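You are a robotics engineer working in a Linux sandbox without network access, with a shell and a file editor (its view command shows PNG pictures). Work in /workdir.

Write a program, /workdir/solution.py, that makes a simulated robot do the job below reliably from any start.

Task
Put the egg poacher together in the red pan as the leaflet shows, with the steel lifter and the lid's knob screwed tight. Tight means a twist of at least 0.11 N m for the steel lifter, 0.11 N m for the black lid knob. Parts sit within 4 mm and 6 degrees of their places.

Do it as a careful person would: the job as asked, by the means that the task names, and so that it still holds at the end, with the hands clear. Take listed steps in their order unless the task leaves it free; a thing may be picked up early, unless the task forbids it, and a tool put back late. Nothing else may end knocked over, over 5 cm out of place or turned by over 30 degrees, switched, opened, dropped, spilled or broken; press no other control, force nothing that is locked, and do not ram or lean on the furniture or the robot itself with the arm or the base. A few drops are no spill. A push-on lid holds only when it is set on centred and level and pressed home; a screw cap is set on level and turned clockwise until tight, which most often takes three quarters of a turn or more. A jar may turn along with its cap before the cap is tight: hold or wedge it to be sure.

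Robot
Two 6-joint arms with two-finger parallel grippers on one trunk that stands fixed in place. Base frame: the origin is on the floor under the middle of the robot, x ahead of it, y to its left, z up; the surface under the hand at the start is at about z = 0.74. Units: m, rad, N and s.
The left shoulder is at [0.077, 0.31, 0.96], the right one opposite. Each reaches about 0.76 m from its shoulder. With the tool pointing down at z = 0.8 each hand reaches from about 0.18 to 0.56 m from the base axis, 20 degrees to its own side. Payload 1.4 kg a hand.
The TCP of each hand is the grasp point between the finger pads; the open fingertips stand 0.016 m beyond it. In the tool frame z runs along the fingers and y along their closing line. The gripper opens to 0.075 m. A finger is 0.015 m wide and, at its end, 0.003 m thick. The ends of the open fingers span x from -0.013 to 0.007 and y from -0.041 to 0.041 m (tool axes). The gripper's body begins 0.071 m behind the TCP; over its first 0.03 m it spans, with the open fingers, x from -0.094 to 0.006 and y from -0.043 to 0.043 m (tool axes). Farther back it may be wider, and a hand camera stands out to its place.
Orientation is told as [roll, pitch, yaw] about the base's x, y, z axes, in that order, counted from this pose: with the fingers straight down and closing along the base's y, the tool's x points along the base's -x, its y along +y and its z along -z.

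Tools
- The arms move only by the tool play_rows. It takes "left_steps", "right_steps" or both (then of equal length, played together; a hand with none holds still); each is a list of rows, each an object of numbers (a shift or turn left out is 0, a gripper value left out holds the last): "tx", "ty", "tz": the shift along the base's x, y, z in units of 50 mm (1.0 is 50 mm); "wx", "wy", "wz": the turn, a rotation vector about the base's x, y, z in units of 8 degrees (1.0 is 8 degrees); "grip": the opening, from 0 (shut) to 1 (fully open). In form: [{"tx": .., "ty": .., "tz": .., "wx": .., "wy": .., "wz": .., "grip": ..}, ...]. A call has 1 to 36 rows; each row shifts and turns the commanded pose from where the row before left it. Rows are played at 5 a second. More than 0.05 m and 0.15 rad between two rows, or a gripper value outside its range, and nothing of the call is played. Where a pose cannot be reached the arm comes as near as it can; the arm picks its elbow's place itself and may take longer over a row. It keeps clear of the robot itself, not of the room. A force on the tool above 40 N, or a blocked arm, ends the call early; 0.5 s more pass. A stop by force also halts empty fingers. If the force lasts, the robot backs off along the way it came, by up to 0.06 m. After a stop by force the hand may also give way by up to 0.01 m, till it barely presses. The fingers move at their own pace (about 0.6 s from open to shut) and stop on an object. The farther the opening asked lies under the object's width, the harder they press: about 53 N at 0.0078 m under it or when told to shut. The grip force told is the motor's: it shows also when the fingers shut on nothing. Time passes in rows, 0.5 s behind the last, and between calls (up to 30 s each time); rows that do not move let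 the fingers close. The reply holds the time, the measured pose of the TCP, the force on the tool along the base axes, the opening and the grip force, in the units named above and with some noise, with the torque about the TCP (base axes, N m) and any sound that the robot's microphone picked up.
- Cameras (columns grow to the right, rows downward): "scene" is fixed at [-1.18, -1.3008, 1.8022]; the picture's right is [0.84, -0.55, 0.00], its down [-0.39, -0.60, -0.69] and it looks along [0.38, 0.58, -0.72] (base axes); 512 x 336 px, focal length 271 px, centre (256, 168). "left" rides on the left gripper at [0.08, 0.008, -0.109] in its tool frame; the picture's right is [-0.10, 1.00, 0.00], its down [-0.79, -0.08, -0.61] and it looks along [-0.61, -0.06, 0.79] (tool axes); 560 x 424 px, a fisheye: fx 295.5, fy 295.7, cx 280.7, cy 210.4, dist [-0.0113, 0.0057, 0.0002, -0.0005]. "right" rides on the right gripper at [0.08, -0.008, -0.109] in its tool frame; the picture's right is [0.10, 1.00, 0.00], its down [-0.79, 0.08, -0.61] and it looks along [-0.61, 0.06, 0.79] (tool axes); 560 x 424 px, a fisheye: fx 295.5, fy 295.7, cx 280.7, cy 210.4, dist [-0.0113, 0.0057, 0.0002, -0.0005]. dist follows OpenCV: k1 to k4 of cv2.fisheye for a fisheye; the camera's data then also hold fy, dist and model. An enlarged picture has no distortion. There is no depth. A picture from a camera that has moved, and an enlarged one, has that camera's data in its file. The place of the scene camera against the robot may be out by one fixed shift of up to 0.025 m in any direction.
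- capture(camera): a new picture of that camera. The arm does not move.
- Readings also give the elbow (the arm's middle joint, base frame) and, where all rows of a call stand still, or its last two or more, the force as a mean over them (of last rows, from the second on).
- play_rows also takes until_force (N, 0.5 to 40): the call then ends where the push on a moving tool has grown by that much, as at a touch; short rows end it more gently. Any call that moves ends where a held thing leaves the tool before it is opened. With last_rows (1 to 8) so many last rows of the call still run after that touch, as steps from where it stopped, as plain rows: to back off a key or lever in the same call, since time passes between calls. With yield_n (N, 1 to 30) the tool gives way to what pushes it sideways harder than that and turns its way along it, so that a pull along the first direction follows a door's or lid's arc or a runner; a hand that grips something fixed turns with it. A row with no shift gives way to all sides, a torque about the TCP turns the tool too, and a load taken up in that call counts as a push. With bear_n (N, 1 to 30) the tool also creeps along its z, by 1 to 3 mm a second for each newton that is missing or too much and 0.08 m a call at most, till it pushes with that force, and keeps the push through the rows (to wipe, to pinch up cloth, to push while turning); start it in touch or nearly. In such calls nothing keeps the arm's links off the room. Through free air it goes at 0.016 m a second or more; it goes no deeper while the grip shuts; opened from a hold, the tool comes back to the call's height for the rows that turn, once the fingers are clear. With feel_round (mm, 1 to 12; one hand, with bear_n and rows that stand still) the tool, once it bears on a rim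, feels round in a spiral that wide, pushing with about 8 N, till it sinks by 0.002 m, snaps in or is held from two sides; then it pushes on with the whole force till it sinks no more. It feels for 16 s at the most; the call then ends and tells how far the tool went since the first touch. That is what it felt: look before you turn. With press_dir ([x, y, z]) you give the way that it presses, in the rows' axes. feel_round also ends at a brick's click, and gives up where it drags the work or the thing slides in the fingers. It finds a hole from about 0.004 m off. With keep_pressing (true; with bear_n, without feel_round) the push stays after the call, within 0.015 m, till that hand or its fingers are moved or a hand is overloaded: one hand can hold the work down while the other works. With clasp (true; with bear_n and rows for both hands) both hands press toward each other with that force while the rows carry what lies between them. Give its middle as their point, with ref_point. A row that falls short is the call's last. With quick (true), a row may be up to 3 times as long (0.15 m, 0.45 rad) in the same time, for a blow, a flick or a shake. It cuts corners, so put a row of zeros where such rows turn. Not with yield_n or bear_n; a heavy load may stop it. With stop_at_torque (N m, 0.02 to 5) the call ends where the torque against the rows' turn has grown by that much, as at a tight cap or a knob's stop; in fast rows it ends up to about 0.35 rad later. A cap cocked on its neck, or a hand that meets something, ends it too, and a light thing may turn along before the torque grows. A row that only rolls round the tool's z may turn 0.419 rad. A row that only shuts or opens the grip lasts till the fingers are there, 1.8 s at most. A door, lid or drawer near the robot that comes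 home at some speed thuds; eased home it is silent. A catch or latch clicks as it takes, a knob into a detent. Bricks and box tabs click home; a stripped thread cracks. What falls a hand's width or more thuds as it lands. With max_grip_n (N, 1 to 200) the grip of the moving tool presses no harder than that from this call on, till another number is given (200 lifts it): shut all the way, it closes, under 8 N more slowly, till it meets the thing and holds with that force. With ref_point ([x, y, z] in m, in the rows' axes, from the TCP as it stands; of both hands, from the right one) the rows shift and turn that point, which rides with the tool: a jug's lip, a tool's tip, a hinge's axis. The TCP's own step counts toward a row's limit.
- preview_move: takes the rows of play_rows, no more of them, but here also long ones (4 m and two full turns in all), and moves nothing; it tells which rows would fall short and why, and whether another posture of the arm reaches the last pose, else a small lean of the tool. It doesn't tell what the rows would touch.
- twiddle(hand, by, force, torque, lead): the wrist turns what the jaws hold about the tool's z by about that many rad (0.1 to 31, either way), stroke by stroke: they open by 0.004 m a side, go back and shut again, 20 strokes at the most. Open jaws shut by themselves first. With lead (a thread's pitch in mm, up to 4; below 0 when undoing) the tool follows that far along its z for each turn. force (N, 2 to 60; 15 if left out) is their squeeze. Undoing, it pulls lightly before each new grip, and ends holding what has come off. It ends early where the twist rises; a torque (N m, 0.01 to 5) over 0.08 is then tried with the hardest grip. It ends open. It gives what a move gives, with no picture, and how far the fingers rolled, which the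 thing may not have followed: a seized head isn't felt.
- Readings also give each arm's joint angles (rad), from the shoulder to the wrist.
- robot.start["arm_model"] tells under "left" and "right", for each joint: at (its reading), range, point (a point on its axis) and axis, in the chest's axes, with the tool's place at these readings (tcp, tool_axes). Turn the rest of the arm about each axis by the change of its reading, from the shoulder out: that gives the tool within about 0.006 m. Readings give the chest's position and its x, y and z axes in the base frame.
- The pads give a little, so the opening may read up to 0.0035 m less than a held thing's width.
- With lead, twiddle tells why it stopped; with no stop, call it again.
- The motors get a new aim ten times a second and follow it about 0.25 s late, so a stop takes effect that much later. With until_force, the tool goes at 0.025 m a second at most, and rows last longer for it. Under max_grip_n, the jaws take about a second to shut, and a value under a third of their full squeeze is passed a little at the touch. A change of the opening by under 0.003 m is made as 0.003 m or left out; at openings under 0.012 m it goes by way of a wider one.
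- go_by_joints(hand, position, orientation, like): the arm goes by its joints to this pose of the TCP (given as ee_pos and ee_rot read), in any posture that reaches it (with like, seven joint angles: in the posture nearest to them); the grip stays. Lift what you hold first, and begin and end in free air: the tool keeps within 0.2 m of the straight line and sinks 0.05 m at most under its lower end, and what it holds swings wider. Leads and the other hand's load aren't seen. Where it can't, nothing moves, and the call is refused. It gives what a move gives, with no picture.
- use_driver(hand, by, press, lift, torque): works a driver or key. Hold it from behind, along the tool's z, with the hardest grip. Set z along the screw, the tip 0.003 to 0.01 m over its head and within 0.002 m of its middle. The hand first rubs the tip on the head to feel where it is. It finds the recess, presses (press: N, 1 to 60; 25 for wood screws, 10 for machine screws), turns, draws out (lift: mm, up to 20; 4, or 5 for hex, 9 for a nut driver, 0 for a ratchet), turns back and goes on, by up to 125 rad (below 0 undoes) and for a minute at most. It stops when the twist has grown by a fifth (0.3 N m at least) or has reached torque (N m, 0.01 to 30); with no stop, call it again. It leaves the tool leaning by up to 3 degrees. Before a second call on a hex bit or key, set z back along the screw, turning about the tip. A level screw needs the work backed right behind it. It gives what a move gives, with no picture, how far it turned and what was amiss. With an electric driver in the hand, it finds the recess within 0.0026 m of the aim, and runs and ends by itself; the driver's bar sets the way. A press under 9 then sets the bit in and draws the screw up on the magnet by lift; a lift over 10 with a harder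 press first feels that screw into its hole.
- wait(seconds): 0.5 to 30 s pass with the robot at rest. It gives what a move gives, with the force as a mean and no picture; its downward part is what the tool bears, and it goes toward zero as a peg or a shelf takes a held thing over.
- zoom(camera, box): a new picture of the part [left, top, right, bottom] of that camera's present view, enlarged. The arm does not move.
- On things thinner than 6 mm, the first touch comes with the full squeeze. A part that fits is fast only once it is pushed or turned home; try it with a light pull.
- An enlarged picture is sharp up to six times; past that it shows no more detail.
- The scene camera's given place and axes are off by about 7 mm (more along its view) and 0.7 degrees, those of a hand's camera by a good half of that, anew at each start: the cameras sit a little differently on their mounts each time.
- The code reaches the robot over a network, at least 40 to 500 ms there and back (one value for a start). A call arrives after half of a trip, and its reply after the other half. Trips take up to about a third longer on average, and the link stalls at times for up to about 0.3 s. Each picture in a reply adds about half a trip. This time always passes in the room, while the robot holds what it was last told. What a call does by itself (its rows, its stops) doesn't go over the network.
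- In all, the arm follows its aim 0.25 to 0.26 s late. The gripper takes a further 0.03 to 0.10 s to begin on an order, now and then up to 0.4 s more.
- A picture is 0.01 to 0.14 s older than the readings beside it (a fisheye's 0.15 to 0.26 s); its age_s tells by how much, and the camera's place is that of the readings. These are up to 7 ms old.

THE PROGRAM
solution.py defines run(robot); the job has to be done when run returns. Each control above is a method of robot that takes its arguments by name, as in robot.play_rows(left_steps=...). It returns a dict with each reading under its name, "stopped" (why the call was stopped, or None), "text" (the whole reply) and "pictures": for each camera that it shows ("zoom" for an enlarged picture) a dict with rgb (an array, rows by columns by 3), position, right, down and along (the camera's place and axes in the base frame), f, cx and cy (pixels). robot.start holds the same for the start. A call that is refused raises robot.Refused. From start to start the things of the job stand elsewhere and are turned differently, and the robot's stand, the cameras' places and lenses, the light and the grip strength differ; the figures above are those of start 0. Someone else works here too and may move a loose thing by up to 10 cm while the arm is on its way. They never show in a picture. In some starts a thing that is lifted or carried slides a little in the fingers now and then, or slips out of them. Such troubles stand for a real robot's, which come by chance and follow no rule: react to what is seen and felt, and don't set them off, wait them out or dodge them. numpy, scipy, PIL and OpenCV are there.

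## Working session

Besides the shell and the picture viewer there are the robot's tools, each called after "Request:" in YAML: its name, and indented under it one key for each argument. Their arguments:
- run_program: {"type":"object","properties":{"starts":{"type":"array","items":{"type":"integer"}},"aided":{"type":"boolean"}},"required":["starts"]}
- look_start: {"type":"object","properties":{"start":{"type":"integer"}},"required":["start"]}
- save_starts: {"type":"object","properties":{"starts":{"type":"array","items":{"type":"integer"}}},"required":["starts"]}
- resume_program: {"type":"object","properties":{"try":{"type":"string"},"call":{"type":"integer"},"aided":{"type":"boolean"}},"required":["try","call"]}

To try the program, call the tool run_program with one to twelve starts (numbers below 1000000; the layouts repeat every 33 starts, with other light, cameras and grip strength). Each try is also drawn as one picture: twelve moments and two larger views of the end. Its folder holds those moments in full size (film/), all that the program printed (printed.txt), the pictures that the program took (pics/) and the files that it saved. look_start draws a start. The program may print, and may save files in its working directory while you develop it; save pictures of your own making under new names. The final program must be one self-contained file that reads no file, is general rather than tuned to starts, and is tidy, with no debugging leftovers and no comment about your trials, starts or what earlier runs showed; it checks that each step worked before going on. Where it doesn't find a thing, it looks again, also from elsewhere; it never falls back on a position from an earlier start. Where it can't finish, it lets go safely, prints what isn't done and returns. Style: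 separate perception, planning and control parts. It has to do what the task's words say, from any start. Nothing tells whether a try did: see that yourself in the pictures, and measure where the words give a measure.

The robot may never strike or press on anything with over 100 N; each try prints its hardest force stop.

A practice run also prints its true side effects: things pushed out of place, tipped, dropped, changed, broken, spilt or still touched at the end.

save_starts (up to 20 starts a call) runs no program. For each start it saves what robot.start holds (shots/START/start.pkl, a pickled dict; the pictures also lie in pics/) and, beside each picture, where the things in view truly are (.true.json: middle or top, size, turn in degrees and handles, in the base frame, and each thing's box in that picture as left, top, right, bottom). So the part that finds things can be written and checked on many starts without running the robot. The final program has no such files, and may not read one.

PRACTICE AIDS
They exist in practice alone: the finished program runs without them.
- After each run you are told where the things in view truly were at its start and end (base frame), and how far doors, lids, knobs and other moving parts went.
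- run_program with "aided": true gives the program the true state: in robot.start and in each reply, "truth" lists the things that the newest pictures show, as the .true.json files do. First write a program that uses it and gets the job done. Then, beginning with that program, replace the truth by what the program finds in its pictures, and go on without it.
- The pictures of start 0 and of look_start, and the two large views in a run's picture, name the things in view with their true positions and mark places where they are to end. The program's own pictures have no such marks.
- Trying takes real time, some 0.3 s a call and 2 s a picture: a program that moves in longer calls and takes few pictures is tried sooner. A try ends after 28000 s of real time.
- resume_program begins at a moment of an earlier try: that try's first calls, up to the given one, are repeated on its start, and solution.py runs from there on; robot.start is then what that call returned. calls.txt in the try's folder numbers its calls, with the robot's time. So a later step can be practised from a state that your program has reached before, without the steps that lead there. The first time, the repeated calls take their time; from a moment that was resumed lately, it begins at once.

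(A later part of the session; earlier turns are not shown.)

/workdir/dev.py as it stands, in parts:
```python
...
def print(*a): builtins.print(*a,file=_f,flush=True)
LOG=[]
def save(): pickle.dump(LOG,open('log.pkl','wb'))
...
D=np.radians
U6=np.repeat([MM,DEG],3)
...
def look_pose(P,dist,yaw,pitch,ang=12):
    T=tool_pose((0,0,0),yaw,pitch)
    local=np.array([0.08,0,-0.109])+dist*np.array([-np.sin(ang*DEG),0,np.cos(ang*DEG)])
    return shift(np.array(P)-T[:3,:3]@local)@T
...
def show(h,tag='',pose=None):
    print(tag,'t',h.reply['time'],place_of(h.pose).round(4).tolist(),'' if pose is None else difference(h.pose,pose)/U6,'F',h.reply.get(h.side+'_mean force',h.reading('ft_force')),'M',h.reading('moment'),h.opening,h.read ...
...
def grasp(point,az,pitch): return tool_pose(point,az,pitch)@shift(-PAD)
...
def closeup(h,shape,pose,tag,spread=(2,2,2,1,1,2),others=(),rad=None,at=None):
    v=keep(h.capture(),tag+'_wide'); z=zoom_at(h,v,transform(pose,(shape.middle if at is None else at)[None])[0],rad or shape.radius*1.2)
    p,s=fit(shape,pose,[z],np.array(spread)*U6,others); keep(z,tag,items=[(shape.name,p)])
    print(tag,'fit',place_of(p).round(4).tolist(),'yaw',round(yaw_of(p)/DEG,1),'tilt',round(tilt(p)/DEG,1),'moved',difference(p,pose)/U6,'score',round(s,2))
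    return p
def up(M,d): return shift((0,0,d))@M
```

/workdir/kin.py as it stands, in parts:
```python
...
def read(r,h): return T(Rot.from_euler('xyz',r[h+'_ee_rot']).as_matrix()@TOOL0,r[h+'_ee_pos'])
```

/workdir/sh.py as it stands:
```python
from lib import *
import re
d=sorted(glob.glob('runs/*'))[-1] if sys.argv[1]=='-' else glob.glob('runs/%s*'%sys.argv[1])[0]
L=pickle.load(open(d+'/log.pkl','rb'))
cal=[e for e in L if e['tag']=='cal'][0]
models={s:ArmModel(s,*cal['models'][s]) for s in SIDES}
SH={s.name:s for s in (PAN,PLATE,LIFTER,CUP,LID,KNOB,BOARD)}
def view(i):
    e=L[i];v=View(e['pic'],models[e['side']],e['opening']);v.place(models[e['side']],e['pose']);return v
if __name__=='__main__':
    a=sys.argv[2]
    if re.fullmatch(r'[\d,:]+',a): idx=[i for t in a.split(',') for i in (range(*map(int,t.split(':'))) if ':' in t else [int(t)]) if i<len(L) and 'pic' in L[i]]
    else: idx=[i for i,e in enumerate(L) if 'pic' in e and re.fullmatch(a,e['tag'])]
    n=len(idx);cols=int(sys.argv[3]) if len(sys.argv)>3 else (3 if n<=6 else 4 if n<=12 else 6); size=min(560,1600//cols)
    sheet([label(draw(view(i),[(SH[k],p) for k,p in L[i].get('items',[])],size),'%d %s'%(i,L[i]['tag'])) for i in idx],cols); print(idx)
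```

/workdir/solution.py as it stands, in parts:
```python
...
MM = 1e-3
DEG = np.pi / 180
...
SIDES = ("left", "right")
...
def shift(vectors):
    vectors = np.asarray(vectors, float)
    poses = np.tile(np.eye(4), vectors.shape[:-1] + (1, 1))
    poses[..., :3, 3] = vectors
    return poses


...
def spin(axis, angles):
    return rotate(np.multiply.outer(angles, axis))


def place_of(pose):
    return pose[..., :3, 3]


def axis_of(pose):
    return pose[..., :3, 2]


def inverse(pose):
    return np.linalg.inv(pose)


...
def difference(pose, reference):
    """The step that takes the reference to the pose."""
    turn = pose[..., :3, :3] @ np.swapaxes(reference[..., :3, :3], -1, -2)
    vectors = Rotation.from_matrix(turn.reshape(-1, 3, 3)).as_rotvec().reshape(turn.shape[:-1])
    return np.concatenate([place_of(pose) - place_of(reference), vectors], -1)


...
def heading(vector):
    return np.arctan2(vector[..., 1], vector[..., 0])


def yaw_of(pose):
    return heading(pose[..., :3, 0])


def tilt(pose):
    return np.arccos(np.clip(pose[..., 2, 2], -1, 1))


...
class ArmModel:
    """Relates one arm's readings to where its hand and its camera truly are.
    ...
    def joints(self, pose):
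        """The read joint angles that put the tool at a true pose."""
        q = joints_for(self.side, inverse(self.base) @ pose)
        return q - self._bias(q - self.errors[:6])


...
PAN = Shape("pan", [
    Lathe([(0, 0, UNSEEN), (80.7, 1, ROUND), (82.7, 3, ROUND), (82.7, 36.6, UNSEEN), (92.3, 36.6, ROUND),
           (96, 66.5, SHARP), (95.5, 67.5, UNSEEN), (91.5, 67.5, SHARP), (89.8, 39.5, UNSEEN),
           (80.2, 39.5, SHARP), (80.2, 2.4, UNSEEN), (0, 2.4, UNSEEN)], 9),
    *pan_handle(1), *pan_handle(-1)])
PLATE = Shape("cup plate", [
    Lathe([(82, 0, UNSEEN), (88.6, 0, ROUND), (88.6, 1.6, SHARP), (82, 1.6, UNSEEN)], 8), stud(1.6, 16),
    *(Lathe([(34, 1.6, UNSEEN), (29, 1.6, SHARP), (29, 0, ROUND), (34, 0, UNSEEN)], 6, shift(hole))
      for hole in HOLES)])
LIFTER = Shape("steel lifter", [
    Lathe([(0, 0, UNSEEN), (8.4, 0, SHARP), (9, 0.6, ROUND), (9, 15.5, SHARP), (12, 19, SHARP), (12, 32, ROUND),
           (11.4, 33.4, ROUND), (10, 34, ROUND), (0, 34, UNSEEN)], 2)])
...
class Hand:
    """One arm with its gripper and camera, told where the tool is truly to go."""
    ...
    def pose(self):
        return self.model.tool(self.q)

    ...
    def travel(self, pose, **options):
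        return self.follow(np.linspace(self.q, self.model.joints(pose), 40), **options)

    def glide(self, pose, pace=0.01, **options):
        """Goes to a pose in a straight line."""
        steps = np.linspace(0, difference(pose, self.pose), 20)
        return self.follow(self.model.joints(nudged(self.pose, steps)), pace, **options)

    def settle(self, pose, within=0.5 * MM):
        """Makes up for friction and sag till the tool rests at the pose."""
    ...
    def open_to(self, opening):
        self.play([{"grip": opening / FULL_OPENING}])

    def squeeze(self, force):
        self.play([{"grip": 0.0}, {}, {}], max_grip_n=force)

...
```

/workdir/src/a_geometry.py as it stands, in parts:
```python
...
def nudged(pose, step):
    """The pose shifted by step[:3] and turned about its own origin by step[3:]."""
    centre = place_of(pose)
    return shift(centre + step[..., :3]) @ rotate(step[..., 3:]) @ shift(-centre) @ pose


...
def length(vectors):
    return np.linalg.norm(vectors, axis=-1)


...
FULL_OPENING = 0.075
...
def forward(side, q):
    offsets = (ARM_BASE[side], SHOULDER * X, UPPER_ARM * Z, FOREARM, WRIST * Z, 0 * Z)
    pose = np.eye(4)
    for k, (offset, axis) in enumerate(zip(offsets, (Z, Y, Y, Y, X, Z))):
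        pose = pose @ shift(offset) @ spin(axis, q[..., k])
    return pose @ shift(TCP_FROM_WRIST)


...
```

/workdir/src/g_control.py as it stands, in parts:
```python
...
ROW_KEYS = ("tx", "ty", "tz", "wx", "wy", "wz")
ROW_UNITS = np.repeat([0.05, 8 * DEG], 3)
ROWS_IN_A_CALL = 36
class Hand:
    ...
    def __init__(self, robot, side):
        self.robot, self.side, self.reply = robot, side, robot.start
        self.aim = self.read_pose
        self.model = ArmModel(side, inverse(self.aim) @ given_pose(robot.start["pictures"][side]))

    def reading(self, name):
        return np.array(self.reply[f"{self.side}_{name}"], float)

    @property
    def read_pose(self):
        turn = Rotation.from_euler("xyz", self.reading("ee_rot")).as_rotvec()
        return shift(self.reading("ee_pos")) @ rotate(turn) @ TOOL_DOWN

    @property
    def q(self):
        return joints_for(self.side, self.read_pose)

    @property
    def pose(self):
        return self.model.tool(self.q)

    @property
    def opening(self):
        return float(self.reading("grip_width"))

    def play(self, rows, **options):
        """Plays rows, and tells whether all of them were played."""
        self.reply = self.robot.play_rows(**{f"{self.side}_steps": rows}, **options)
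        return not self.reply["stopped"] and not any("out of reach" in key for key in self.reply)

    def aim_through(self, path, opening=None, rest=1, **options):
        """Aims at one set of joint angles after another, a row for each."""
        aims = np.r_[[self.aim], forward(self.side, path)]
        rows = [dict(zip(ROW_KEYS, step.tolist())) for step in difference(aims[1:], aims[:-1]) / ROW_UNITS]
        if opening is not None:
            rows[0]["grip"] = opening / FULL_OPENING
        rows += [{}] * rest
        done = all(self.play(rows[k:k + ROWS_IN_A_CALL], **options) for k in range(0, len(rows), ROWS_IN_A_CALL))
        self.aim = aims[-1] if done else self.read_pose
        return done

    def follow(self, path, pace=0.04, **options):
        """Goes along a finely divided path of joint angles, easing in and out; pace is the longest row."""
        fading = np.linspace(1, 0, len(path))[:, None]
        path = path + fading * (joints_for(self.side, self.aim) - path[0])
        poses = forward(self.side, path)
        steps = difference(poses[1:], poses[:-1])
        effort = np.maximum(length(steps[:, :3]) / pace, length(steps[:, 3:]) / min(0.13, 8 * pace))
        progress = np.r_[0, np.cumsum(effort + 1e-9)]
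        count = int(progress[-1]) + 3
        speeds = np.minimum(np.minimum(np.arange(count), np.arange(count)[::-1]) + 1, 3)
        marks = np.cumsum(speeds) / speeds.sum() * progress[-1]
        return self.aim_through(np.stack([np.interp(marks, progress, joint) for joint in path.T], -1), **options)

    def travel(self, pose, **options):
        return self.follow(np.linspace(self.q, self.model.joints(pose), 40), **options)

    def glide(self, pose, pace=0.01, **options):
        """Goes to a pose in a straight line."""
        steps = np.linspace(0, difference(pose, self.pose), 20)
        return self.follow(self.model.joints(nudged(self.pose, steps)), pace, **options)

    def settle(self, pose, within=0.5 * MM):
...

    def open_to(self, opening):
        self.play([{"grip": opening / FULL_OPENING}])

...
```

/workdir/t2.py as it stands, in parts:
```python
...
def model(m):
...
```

View /workdir/v/a.png

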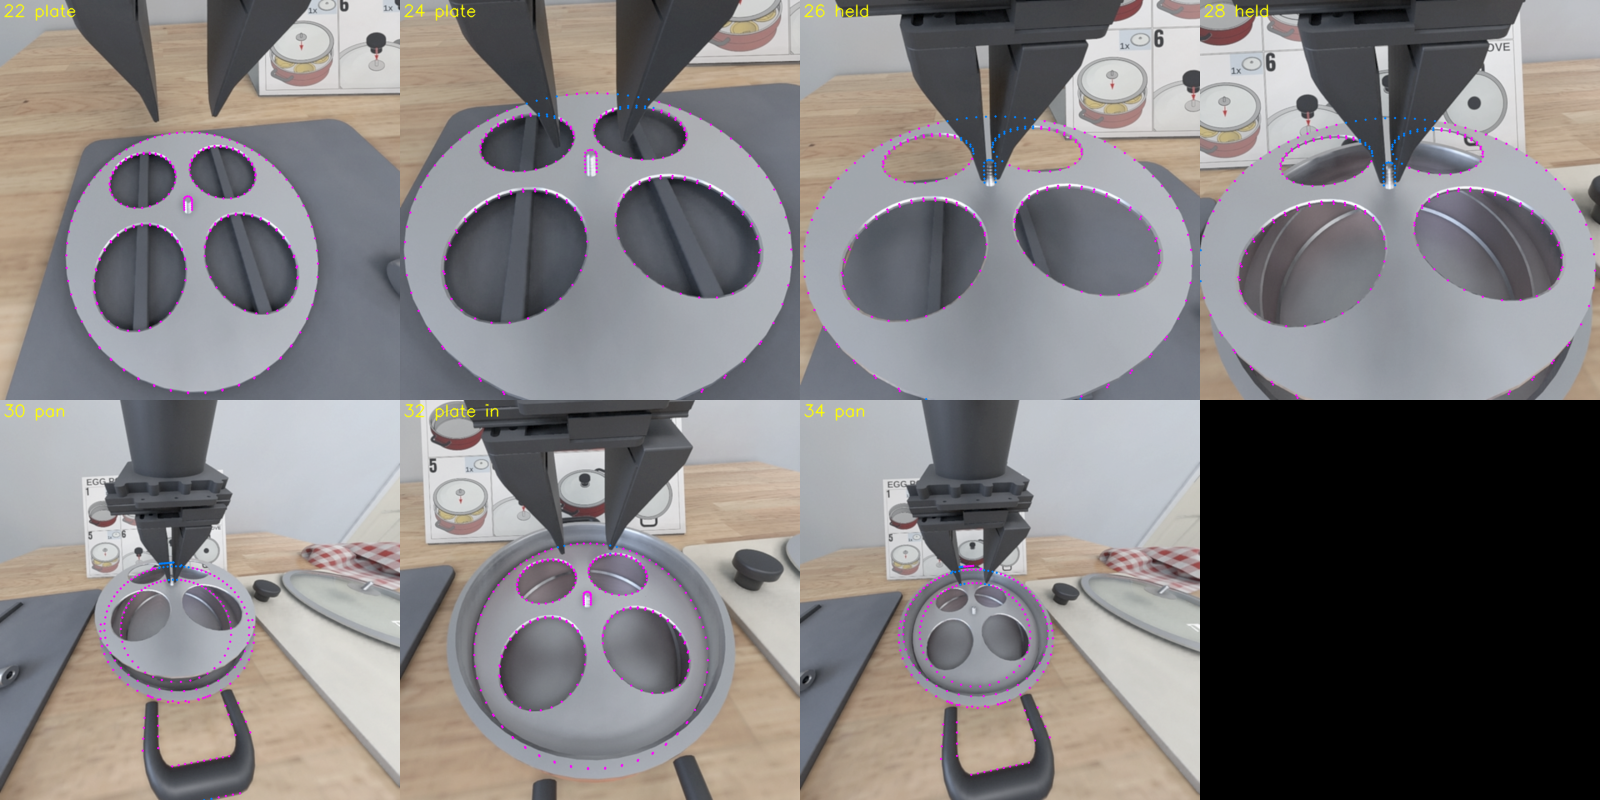

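```bash
cd /workdir; cat > mk.sh <<'EOF'
#!/bin/bash
# mk.sh script.py [run] : dev solution, with the STATE of a run
{ cat /workdir/src/*.py /workdir/dev.py; [ -n "$2" ] && grep STATE /workdir/runs/$2*/log.txt | tail -1 | sed 's/^STATE /STATE=/'; cat $1; } > /workdir/solution.py; python3 -m py_compile /workdir/solution.py
EOF
cat >> dev.py <<'EOF'
from types import SimpleNamespace as NS
def restore(robot):
    H={s:Hand(robot,s) for s in SIDES}
    for s in SIDES: H[s].model=ArmModel(s,*map(np.array,STATE['models'][s]))
    LOG.append(dict(tag='cal',models={s:(H[s].model.given_mount,H[s].model.errors) for s in SIDES}))
    return H,NS(**{k:np.array(v) for k,v in STATE.items() if k!='models'})
def store(H,**k):
    print('STATE',dict(**{a:b.round(6).tolist() for a,b in k.items()},models={s:(H[s].model.given_mount.round(6).tolist(),H[s].model.errors.round(6).tolist()) for s in SIDES})); save()
def level(p): return shift(place_of(p))@spin(Z,yaw_of(p))
def vsettle(h,M,**k):
    a=h.aim_through
    print('    start',difference(h.pose,M)/U6)
    def w(*x,**k):
        r=a(*x,**k); print('         ',difference(h.pose,M)/U6); return r
    h.aim_through=w; h.settle(M,**k); del h.aim_through
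EOF
cat > e/e5.py <<'EOF'
def run(robot):
    H,S=restore(robot); h=H['left']
    lif=shift((0.4385,0.2854,0.762))@spin(Z,102*DEG)@spin(Y,90*DEG)
    h.glide(up(h.pose,0.02),pace=0.03)
    h.travel(look_pose((0.436,0.30,0.762),0.2,0,D(20)),opening=0.045); lif=closeup(h,LIFTER,lif,'lifter',(4,4,1,2,2,4))
    lif=shift(place_of(lif))@spin(Z,heading(axis_of(lif)))@spin(Y,tilt(lif))
    g=grasp((0,0,0.025),0,D(48)); print(axis_of(lif@g),h.model.joints(lif@g))
    T=lif@g
    h.travel(up(T,0.09)); h.travel(up(T,0.035)); lif=closeup(h,LIFTER,lif,'lifter'); lif=shift(place_of(lif))@spin(Z,heading(axis_of(lif)))@spin(Y,tilt(lif)); T=lif@g
    h.glide(up(T,0.003)); vsettle(h,T); h.squeeze(40); show(h,'squeezed',T); held=inverse(h.pose)@lif
    h.glide(up(T,0.06),pace=0.02); held=inverse(h.pose)@closeup(h,LIFTER,h.pose@held,'held')
    h.travel(up(T,0.1))
    spot=shift((0.44,0.30,0.75)); T=spot@inverse(held); print(h.model.joints(T))
    h.travel(up(T,0.08)); h.travel(up(T,0.02)); held=inverse(h.pose)@closeup(h,LIFTER,h.pose@held,'held'); T=spot@inverse(held)
    vsettle(h,up(T,0.006)); h.glide(up(T,-0.002),pace=0.003,rest=3); show(h,'placed',T)
    h.open_to(0.045); h.glide(up(T,0.03)); lif=closeup(h,LIFTER,spot,'standing')
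    T=level(lif)@grasp((0,0,0.025),-yaw_of(lif)-D(20),D(15))
    h.travel(up(T,0.02)); lif=closeup(h,LIFTER,lif,'standing'); T=level(lif)@grasp((0,0,0.025),-yaw_of(lif)-D(20),D(15))
    h.glide(up(T,0.003)); vsettle(h,T); h.squeeze(30); show(h,'squeezed',T); held=inverse(h.pose)@lif
    h.glide(up(T,0.085),pace=0.02); held=inverse(h.pose)@closeup(h,LIFTER,h.pose@held,'held')
    plate=S.plate
    def over(d): return shift(place_of(plate)+[0,0,0.016+d])@spin(Z,yaw_of(lif))@inverse(held)
    h.travel(over(0.04)); plate=closeup(h,PLATE,plate,'plate',others=[NS(shape=PAN,pose=S.pan),NS(shape=LIFTER,pose=h.pose@held)],rad=0.09)
    h.glide(over(0.006)); plate=closeup(h,PLATE,plate,'plate',others=[NS(shape=PAN,pose=S.pan),NS(shape=LIFTER,pose=h.pose@held)],rad=0.07)
    held=inverse(h.pose)@closeup(h,LIFTER,h.pose@held,'held',rad=0.03,at=np.zeros(3))
    vsettle(h,over(0.004),within=0.3*MM)
    store(H,pan=S.pan,plate=plate,held=held)
EOF
./mk.sh e/e5.py 011
```

```text
(no output)
```

Request:
resume_program:
  try: "runs/011_start0"
  call: 87
  aided: true

```text
start 0: the program crashed; ended at 132 s after 0 calls; force stops 0; side effects: none; picture: runs/012_start0/film.png
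truly, at the start (base frame, m): red poacher pan middle [0.484, 0.09, 0.774], turned -90.0 degrees; cup plate middle [0.485, 0.445, 0.767], turned -88.0 degrees; poaching cup middle [0.33, 0.277, 0.773], turned 139.0 degrees; poaching cup middle [0.282, 0.173, 0.763], turned 163.0 degrees; poaching cup middle [0.267, -0.24, 0.767], turned 77.0 degrees; poaching cup middle [0.26, -0.07, 0.763], turned 46.0 degrees; glass lid middle [0.485, -0.251, 0.773], turned -90.0 degrees; steel lifter middle [0.433, 0.306, 0.762], turned 102.0 degrees; black lid knob middle [0.514, -0.095, 0.767], turned 46.0 degrees; cream draining board middle [0.439, -0.205, 0.745], turned -90.0 degrees; grey draining board middle [0.44, 0.395, 0.749], turned -88.0 degrees
truly, at the end (base frame, m): red poacher pan middle [0.484, 0.09, 0.774], turned -90.0 degrees; cup plate middle [0.483, 0.089, 0.788], turned -90.0 degrees; poaching cup middle [0.33, 0.277, 0.773], turned 139.0 degrees; poaching cup middle [0.282, 0.173, 0.763], turned 163.0 degrees; poaching cup middle [0.267, -0.24, 0.767], turned 77.0 degrees; poaching cup middle [0.26, -0.07, 0.763], turned 46.0 degrees; glass lid middle [0.485, -0.251, 0.773], turned -90.0 degrees; steel lifter middle [0.431, 0.306, 0.762], turned -177.0 degrees; black lid knob middle [0.514, -0.095, 0.767], turned 46.0 degrees; leaflet middle [0.739, 0.111, 0.873], turned -95.0 degrees; cream draining board middle [0.439, -0.205, 0.745], turned -90.0 degrees; grey draining board middle [0.44, 0.395, 0.749], turned -88.0 degrees; napkin middle [0.627, -0.47, 0.763], its own corners [[0.633, -0.485, 0.741], [0.69, -0.551, 0.745], [0.702, -0.479, 0.771], [0.507, -0.383, 0.743]], 23% lying open
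Traceback (most recent call last):
  File "solution.py", line 883, in run
    H,S=restore(robot); h=H['left']
        ~~~~~~~^^^^^^^
  File "solution.py", line 868, in restore
    H={s:Hand(robot,s) for s in SIDES}
         ~~~~^^^^^^^^^
  File "solution.py", line 732, in __init__
    self.model = ArmModel(side, inverse(self.aim) @ given_pose(robot.start["pictures"][side]))
                                                               ~~~~~~~~~~~~~~~~~~~~~~~^^^^^^
KeyError: 'left'
```

```bash
cd /workdir; python3 - <<'EOF'
s=open('dev.py').read()
s=s.replace('''def restore(robot):
''','''def restore(robot):
    for s in SIDES: robot.start.setdefault('pictures',{}).setdefault(s,dict(right=X,down=Y,along=Z,position=X))
''')
open('dev.py','w').write(s)
EOF
./mk.sh e/e5.py 011
```

```text
(no output)
```

Request:
resume_program:
  try: "runs/011_start0"
  call: 87
  aided: true

```text
start 0: the program ran to its end; ended at 214 s after 71 calls; force stops 1, the hardest at 40 N; side effects: none; picture: runs/013_start0/film.png
truly, at the start (base frame, m): red poacher pan middle [0.484, 0.09, 0.774], turned -90.0 degrees; cup plate middle [0.485, 0.445, 0.767], turned -88.0 degrees; poaching cup middle [0.33, 0.277, 0.773], turned 139.0 degrees; poaching cup middle [0.282, 0.173, 0.763], turned 163.0 degrees; poaching cup middle [0.267, -0.24, 0.767], turned 77.0 degrees; poaching cup middle [0.26, -0.07, 0.763], turned 46.0 degrees; glass lid middle [0.485, -0.251, 0.773], turned -90.0 degrees; steel lifter middle [0.433, 0.306, 0.762], turned 102.0 degrees; black lid knob middle [0.514, -0.095, 0.767], turned 46.0 degrees; cream draining board middle [0.439, -0.205, 0.745], turned -90.0 degrees; grey draining board middle [0.44, 0.395, 0.749], turned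 -88.0 degrees
truly, at the end (base frame, m): red poacher pan middle [0.484, 0.09, 0.774], turned -90.0 degrees; cup plate middle [0.483, 0.089, 0.788], turned -90.0 degrees; poaching cup middle [0.33, 0.277, 0.773], turned 139.0 degrees; poaching cup middle [0.282, 0.173, 0.763], turned 163.0 degrees; poaching cup middle [0.267, -0.24, 0.767], turned 77.0 degrees; poaching cup middle [0.26, -0.07, 0.763], turned 46.0 degrees; glass lid middle [0.485, -0.251, 0.773], turned -90.0 degrees; steel lifter middle [0.441, 0.258, 0.762], turned 90.0 degrees; black lid knob middle [0.514, -0.095, 0.767], turned 46.0 degrees; leaflet middle [0.739, 0.111, 0.873], turned -95.0 degrees; grey draining board middle [0.44, 0.394, 0.749], turned -88.0 degrees; cream draining board middle [0.439, -0.205, 0.745], turned -90.0 degrees; napkin middle [0.627, -0.47, 0.763], its own corners [[0.633, -0.485, 0.741], [0.69, -0.551, 0.745], [0.702, -0.479, 0.771], [0.507, -0.383, 0.743]], 23% lying open
```

```bash
cd /workdir; d=$(ls -d runs/* | tail -1); grep -v STATE $d/log.txt | cut -c1-220; tail -1 $d/calls.txt; python3 sh.py - '(lifter|plate|held|standing)'
```

```text
lifter fit [0.4368, 0.2859, 0.7611] yaw -78.9 tilt 90.8 moved [-1.7   0.54 -0.91 -0.8  -0.16 -0.95] score 0.81
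[ 0.13 -0.67 -0.73] [ 0.46  0.91  1.75  0.72  0.73 -1.26]
lifter fit [0.4357, 0.2846, 0.7613] yaw -79.1 tilt 91.0 moved [-1.07 -1.32  0.19 -0.17 -0.04 -0.23] score 0.74
    start [ 2.04  0.46  9.22  0.93 -0.42  0.45]
          [ 0.53  1.02  7.74 -0.34 -0.26  0.27]
          [ 2.   -0.24  7.85 -0.67 -0.63  0.32]
          [ 1.89 -0.14  8.12 -0.99 -0.5   0.17]
          [ 2.29  0.22  8.02 -1.27 -0.56  0.34]
          [ 2.3   0.71  7.7  -1.43 -0.4   0.36]
          [ 2.2   1.    7.48 -1.69 -0.29  0.19]
          [ 2.1   0.9   7.28 -1.76 -0.23  0.23]
          [ 2.3   0.99  7.08 -1.76 -0.23  0.23]
squeezed t 153.7 [0.4378, 0.3181, 0.7829] [ 8.17  1.31 14.22 -3.02 -0.25  1.79] F [-6.0, 3.26, 30.32] M [-0.05  0.02  0.02] 0.024 0.0 stopped in row 1 (left hand): the force on the tool passed its limit at 40 N (the read
held fit [0.452, 0.2906, 0.87] yaw -38.6 tilt 92.7 moved [ 1.19  1.97 -0.57 -0.03 -0.01 -0.19] score 0.08
[ 0.01  0.35  2.59 -0.58  0.03 -0.05]
held fit [0.4588, 0.3059, 0.8368] yaw -3.0 tilt 6.5 moved [-1.38  1.87  0.49  0.12  0.96 -0.26] score 0.43
    start [21.47  8.55 83.21 -3.09  5.69 -2.88]
          [ 9.86 -0.05 68.45 -2.71  6.04 -2.58]
          [ 1.22  0.55 60.45 -1.81  5.02 -1.91]
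          [-0.13 -0.11 52.97 -1.24  4.14 -1.38]
          [ 0.18  1.17 42.6  -0.88  3.76 -0.84]
          [ 0.53 -1.09 32.65 -0.2   3.12 -0.24]
          [-0.77 -0.48 22.34 -0.12  2.44  0.09]
          [ 0.53 -0.22 12.72 -0.1   1.65  0.05]
          [-0.36  0.29  2.93  0.13  1.33  0.14]
placed t 178.5 [0.4393, 0.2976, 0.8418] [21.07  6.01 62.21 -3.21  5.1  -2.71] F [0.02, 0.15, -0.37] M [-0.01  0.    0.04] 0.027 0.0 None
standing fit [0.4407, 0.3071, 0.7504] yaw 0.0 tilt 1.9 moved [ 0.7   7.07  0.37  1.78  0.62 -0.01] score 0.27
standing fit [0.4369, 0.3081, 0.7487] yaw 0.0 tilt 1.6 moved [-3.8   0.98 -1.63 -0.33  0.09  0.03] score 0.17
    start [22.89  6.03 71.65 -2.01  5.82 -0.68]
          [11.57  1.65 56.33 -1.67  6.21 -0.1 ]
          [ 2.89 -0.27 48.27 -1.23  5.36 -0.13]
          [-0.9   1.19 38.82 -0.61  4.74 -0.02]
          [ 0.9  -1.06 31.79 -0.26  3.67 -0.05]
          [ 0.5   0.03 22.45  0.39  3.15  0.26]
          [-0.12  0.02 11.56  0.18  2.57  0.37]
          [-0.34 -0.4   1.76 -0.03  1.93 -0.1 ]
          [-0.25 -0.01 -1.63 -0.15  1.56 -0.39]
squeezed t 197.1 [0.4345, 0.3087, 0.783] [ 0.02 -0.22 -1.42 -0.08  1.24 -0.4 ] F [0.08, -0.18, 0.19] M [0.02 0.02 0.01] 0.0 29.8 None
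held fit [0.4569, 0.3086, 0.9034] yaw -0.4 tilt 5.9 moved [ 0.82 -4.37  2.92  0.16  0.06 -0.07] score 0.14
plate fit [0.4809, 0.0835, 0.7803] yaw -0.9 tilt 0.7 moved [-1.    0.23  0.14 -0.17 -0.19  0.13] score 0.75
plate fit [0.4809, 0.082, 0.7799] yaw -1.0 tilt 0.9 moved [-0.03 -1.57 -0.36 -0.18 -0.12 -0.09] score 0.68
held fit [0.4975, 0.0839, 0.8735] yaw -0.7 tilt 5.7 moved [-2.63 -4.61  2.33 -0.28 -0.8   0.23] score 0.19
    start [19.34  3.23 72.98 -2.48  5.09 -0.58]
          [ 7.51  0.65 55.64 -1.44  5.36 -0.19]
          [ 1.22  0.74 48.08 -0.88  4.51 -0.16]
          [ 0.01  0.13 39.13 -0.52  3.66  0.13]
          [ 0.02 -0.11 30.77 -0.22  3.14  0.05]
          [-0.45  0.16 20.5  -0.04  2.79  0.05]
          [ 1.62 -0.3  11.36 -0.04  1.72  0.  ]
          [-0.32  0.91 -0.02  0.17  1.47 -0.05]
          [-0.34  0.32 -1.42  0.12  1.3  -0.05]
158 214.2 s play_rows
[2, 4, 6, 8, 10, 12, 14, 16, 18, 20]
```

View /workdir/v/a.png

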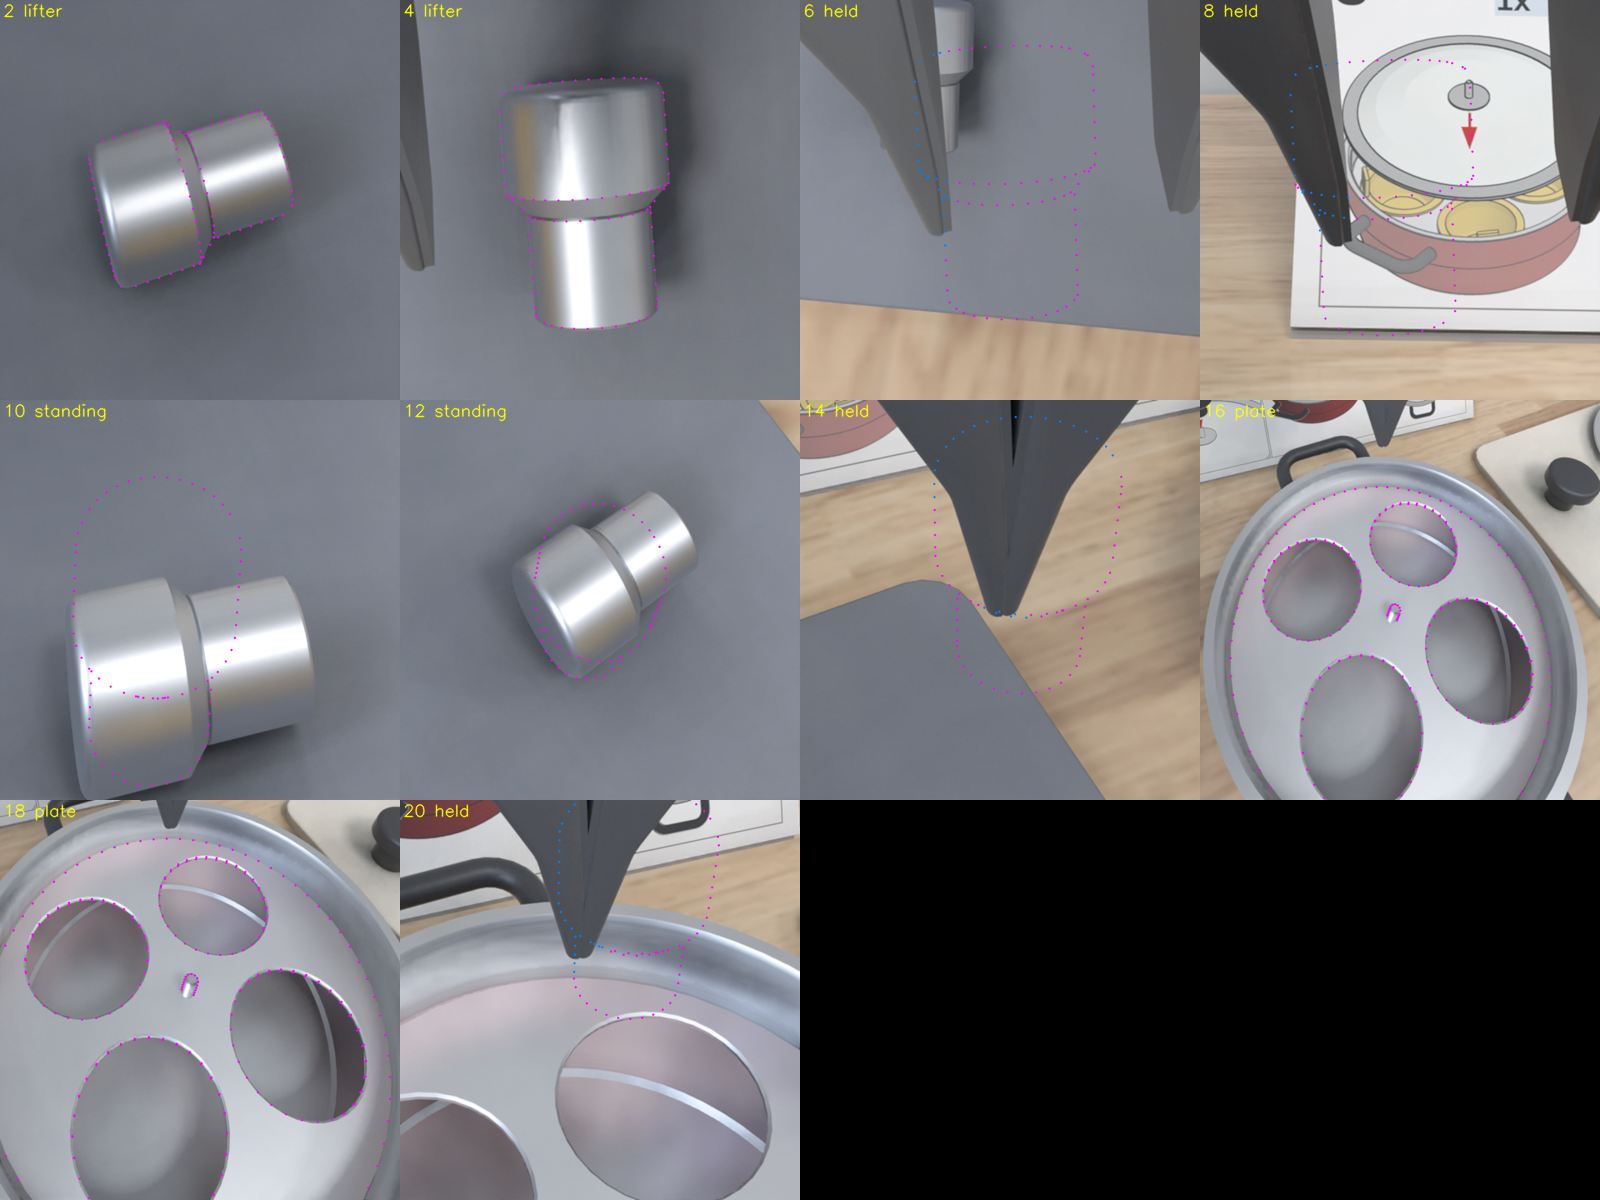

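```bash
cd /workdir; python3 - <<'EOF'
s=open('/workdir/src/g_control.py').read()
a=s.index('    def play(');b=s.index('    def open_to')
s=s[:a]+'''    @property
    def force(self):
        return self.reading("ft_force")

    def play(self, rows, **options):
        """Plays rows, and tells whether all of them were played."""
        self.reply = self.robot.play_rows(**{f"{self.side}_steps": rows}, **options)
        return not self.reply["stopped"] and not any("out of reach" in key for key in self.reply)

    def step(self, steps, opening=None, rest=1, **options):
        """Takes steps of the pose, a row for each, and rests for some rows."""
        rows = [dict(zip(ROW_KEYS, row)) for row in (np.asarray(steps) / ROW_UNITS).tolist()] + [{}] * rest
        if opening is not None:
            rows[0] = dict(rows[0], grip=opening / FULL_OPENING)
        return all(self.play(rows[k:k + ROWS_IN_A_CALL], **options) for k in range(0, len(rows), ROWS_IN_A_CALL))

    def follow(self, path, pace=0.04, **options):
        """Goes along a finely divided path of joint angles, easing in and out; pace is the longest row."""
        poses = forward(self.side, path)
        steps = difference(poses[1:], poses[:-1])
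        effort = np.maximum(length(steps[:, :3]) / pace, length(steps[:, 3:]) / min(0.13, 8 * pace))
        progress = np.r_[0, np.cumsum(effort + 1e-9)]
        count = int(progress[-1]) + 3
        speeds = np.minimum(np.minimum(np.arange(count), np.arange(count)[::-1]) + 1, 3)
        marks = np.r_[0, np.cumsum(speeds)] / speeds.sum() * progress[-1]
        poses = forward(self.side, np.stack([np.interp(marks, progress, joint) for joint in path.T], -1))
        return self.step(difference(poses[1:], poses[:-1]), **options)

    def travel(self, pose, **options):
        return self.follow(np.linspace(self.q, self.model.joints(pose), 40), **options)

    def glide(self, pose, pace=0.01, **options):
        """Goes to a pose in a straight line."""
        steps = np.linspace(0, difference(pose, self.pose), 20)
        return self.follow(self.model.joints(nudged(self.pose, steps)), pace, **options)

    def settle(self, pose, within=0.5 * MM):
        """Makes up for friction and sag till the tool rests at the pose; False if it bears on something."""
        for _ in range(8):
            miss = difference(pose, self.pose)
            level, height, turn = length(miss[:2]) > within, abs(miss[2]) > 2 * within, length(miss[3:]) > 0.6 * DEG
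            if not (level or height or turn) or length(self.force) > 6:
                break
            self.step([np.clip(miss * np.repeat([level, height, turn], [2, 1, 3]), -0.02, 0.02)])
        return length(self.force) < 6

'''+s[b:]
s=s.replace('''        self.aim = self.read_pose
''','').replace('inverse(self.aim)','inverse(self.read_pose)')
open('/workdir/src/g_control.py','w').write(s)
s=open('/workdir/dev.py').read().replace('aim_through','step');open('/workdir/dev.py','w').write(s)
s=open('/workdir/e/e5.py').read()
s=s.replace("g=grasp((0,0,0.025),0,D(48))","g=grasp((0,0,0.025),np.pi,D(-45))").replace("spot=shift((0.44,0.30,0.75))","spot=shift((0.35,0.39,0.75))@spin(Z,-np.pi/2)")
s=s.replace("h.open_to(0.045); h.glide(up(T,0.03));","h.open_to(0.045); h.glide(up(T,0.07));").replace("h.travel(up(T,0.02)); lif=closeup(h,LIFTER,lif,'standing')","h.travel(up(T,0.07)); h.travel(up(T,0.02)); lif=closeup(h,LIFTER,lif,'standing')")
open('/workdir/e/e5.py','w').write(s)
EOF
./mk.sh e/e5.py 011
```

```text
(no output)
```

Request:
resume_program:
  try: "runs/011_start0"
  call: 87
  aided: true

```text
start 0: the program ran to its end; ended at 202 s after 60 calls; force stops 0; side effects: poach lifter is still touched; picture: runs/014_start0/film.png
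truly, at the start (base frame, m): red poacher pan middle [0.484, 0.09, 0.774], turned -90.0 degrees; cup plate middle [0.485, 0.445, 0.767], turned -88.0 degrees; poaching cup middle [0.33, 0.277, 0.773], turned 139.0 degrees; poaching cup middle [0.282, 0.173, 0.763], turned 163.0 degrees; poaching cup middle [0.267, -0.24, 0.767], turned 77.0 degrees; poaching cup middle [0.26, -0.07, 0.763], turned 46.0 degrees; glass lid middle [0.485, -0.251, 0.773], turned -90.0 degrees; steel lifter middle [0.433, 0.306, 0.762], turned 102.0 degrees; black lid knob middle [0.514, -0.095, 0.767], turned 46.0 degrees; cream draining board middle [0.439, -0.205, 0.745], turned -90.0 degrees; grey draining board middle [0.44, 0.395, 0.749], turned -88.0 degrees
truly, at the end (base frame, m): red poacher pan middle [0.484, 0.09, 0.774], turned -90.0 degrees; cup plate middle [0.483, 0.089, 0.788], turned -90.0 degrees; poaching cup middle [0.33, 0.277, 0.773], turned 139.0 degrees; poaching cup middle [0.282, 0.173, 0.763], turned 163.0 degrees; poaching cup middle [0.267, -0.24, 0.767], turned 77.0 degrees; poaching cup middle [0.26, -0.07, 0.763], turned 46.0 degrees; glass lid middle [0.485, -0.251, 0.773], turned -90.0 degrees; steel lifter middle [0.483, 0.088, 0.817], turned 80.0 degrees; black lid knob middle [0.514, -0.095, 0.767], turned 46.0 degrees; leaflet middle [0.739, 0.111, 0.873], turned -95.0 degrees; cream draining board middle [0.439, -0.205, 0.745], turned -90.0 degrees; grey draining board middle [0.44, 0.395, 0.749], turned -88.0 degrees; napkin middle [0.627, -0.47, 0.763], its own corners [[0.633, -0.485, 0.741], [0.69, -0.551, 0.745], [0.702, -0.479, 0.771], [0.507, -0.383, 0.743]], 23% lying open
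```

```bash
cd /workdir; d=$(ls -d runs/* | tail -1); grep -v STATE $d/log.txt | cut -c1-220; tail -1 $d/calls.txt; python3 sh.py - '(lifter|plate|held|standing)'
```

```text
lifter fit [0.4369, 0.2858, 0.7608] yaw -79.0 tilt 90.8 moved [-1.59  0.44 -1.2  -0.75 -0.15 -0.89] score 0.81
[ 0.14 -0.7  -0.7 ] [0.31 0.71 1.85 0.69 0.81 1.69]
lifter fit [0.4372, 0.2844, 0.7625] yaw -79.2 tilt 91.7 moved [ 0.31 -1.43  1.69 -0.87 -0.17 -0.29] score 0.81
    start [-0.48  0.6   2.9   0.57 -0.16  0.09]
          [-1.75  0.31 -0.84  0.34  0.3  -0.06]
          [-0.25  0.17 -1.32  0.42  0.24 -0.09]
          [ 0.54 -0.23 -0.22  0.42  0.24 -0.09]
          [ 0.45  0.46 -0.52  0.38  0.15 -0.  ]
          [-0.05  0.07 -0.83  0.36  0.23 -0.09]
squeezed t 150.6 [0.4298, 0.3161, 0.7687] [-1.26 -0.5  -0.85  0.23  0.55 -0.07] F [0.08, 0.0, 0.02] M [-0.02 -0.03  0.01] 0.0224 36.8 None
held fit [0.4359, 0.2763, 0.818] yaw -93.0 tilt 91.0 moved [-0.09 -7.38 -0.27  0.75  0.15  0.9 ] score 0.61
[ 0.73  0.94  1.63  1.14  0.58 -0.72]
held fit [0.3478, 0.3916, 0.7749] yaw -90.2 tilt 2.0 moved [-1.69 -0.02  3.96  1.26  0.92  0.02] score 0.77
    start [-1.51  0.51 19.14  1.7   1.13 -0.21]
          [-1.45 -1.05 -0.92  0.22  0.7   0.11]
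          [ 1.07  0.26 -1.23 -0.05 -0.52 -0.11]
          [ 0.78  0.57 -1.14 -0.05 -0.59 -0.14]
          [-0.97 -1.11 -1.44 -0.28 -0.13  0.05]
          [-0.46 -0.31  0.05 -0.28 -0.06  0.08]
          [-0.46 -0.21  0.05 -0.28 -0.06  0.08]
          [ 1.07  0.58  0.57 -0.05 -0.24  0.  ]
          [ 0.56  0.29  0.56 -0.17 -0.17  0.03]
placed t 172.6 [0.3501, 0.3984, 0.7868] [-0.29  0.56  1.27  0.12  0.07  0.08] F [-0.18, -0.26, -0.21] M [ 0.02 -0.02 -0.05] 0.0224 36.7 None
standing fit [0.3502, 0.3913, 0.7479] yaw -90.0 tilt 0.8 moved [ 0.21  1.33 -2.12  0.41 -0.69  0.01] score 0.59
standing fit [0.3507, 0.391, 0.7497] yaw -90.0 tilt 0.0 moved [ 0.45 -0.37  1.85 -0.37  0.66 -0.  ] score 0.73
    start [-0.98 -0.2   2.1   0.06  0.27  0.04]
          [-0.46  0.07 -0.29  0.08  0.32  0.09]
squeezed t 187.6 [0.3483, 0.3921, 0.7852] [ 0.02  0.25 -0.2  -0.    0.11  0.32] F [0.06, 0.04, 0.17] M [-0.01  0.01  0.03] 0.0224 31.1 None
held fit [0.348, 0.3905, 0.8307] yaw -90.4 tilt 0.8 moved [ 0.05  0.19  0.39  0.03  0.17 -0.  ] score 0.82
plate fit [0.4813, 0.0825, 0.7802] yaw -1.0 tilt 0.6 moved [-0.62 -0.75  0.04 -0.04 -0.18  0.03] score 0.75
plate fit [0.4813, 0.0821, 0.7804] yaw -1.1 tilt 0.5 moved [ 0.04 -0.48  0.24  0.11  0.1  -0.05] score 0.66
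held fit [0.4828, 0.0818, 0.8032] yaw -90.1 tilt 0.1 moved [ 0.41 -0.2  -0.19  0.05 -0.02 -0.  ] score 0.83
    start [ 1.47 -0.31  2.73  0.09  0.04 -0.1 ]
          [ 0.01  0.54 -0.88  0.14  0.2  -0.1 ]
          [ 0.01  0.44 -0.88  0.14  0.2  -0.1 ]
          [-1.   -0.74 -0.79  0.18  0.31 -0.1 ]
          [ 0.09 -0.57  0.42  0.14  0.2  -0.1 ]
          [ 0.08 -0.67  0.42  0.14  0.2  -0.1 ]
          [ 0.09 -0.07  0.32  0.19  0.18  0.03]
147 202.1 s play_rows
[2, 4, 6, 8, 10, 12, 14, 16, 18, 20]
```

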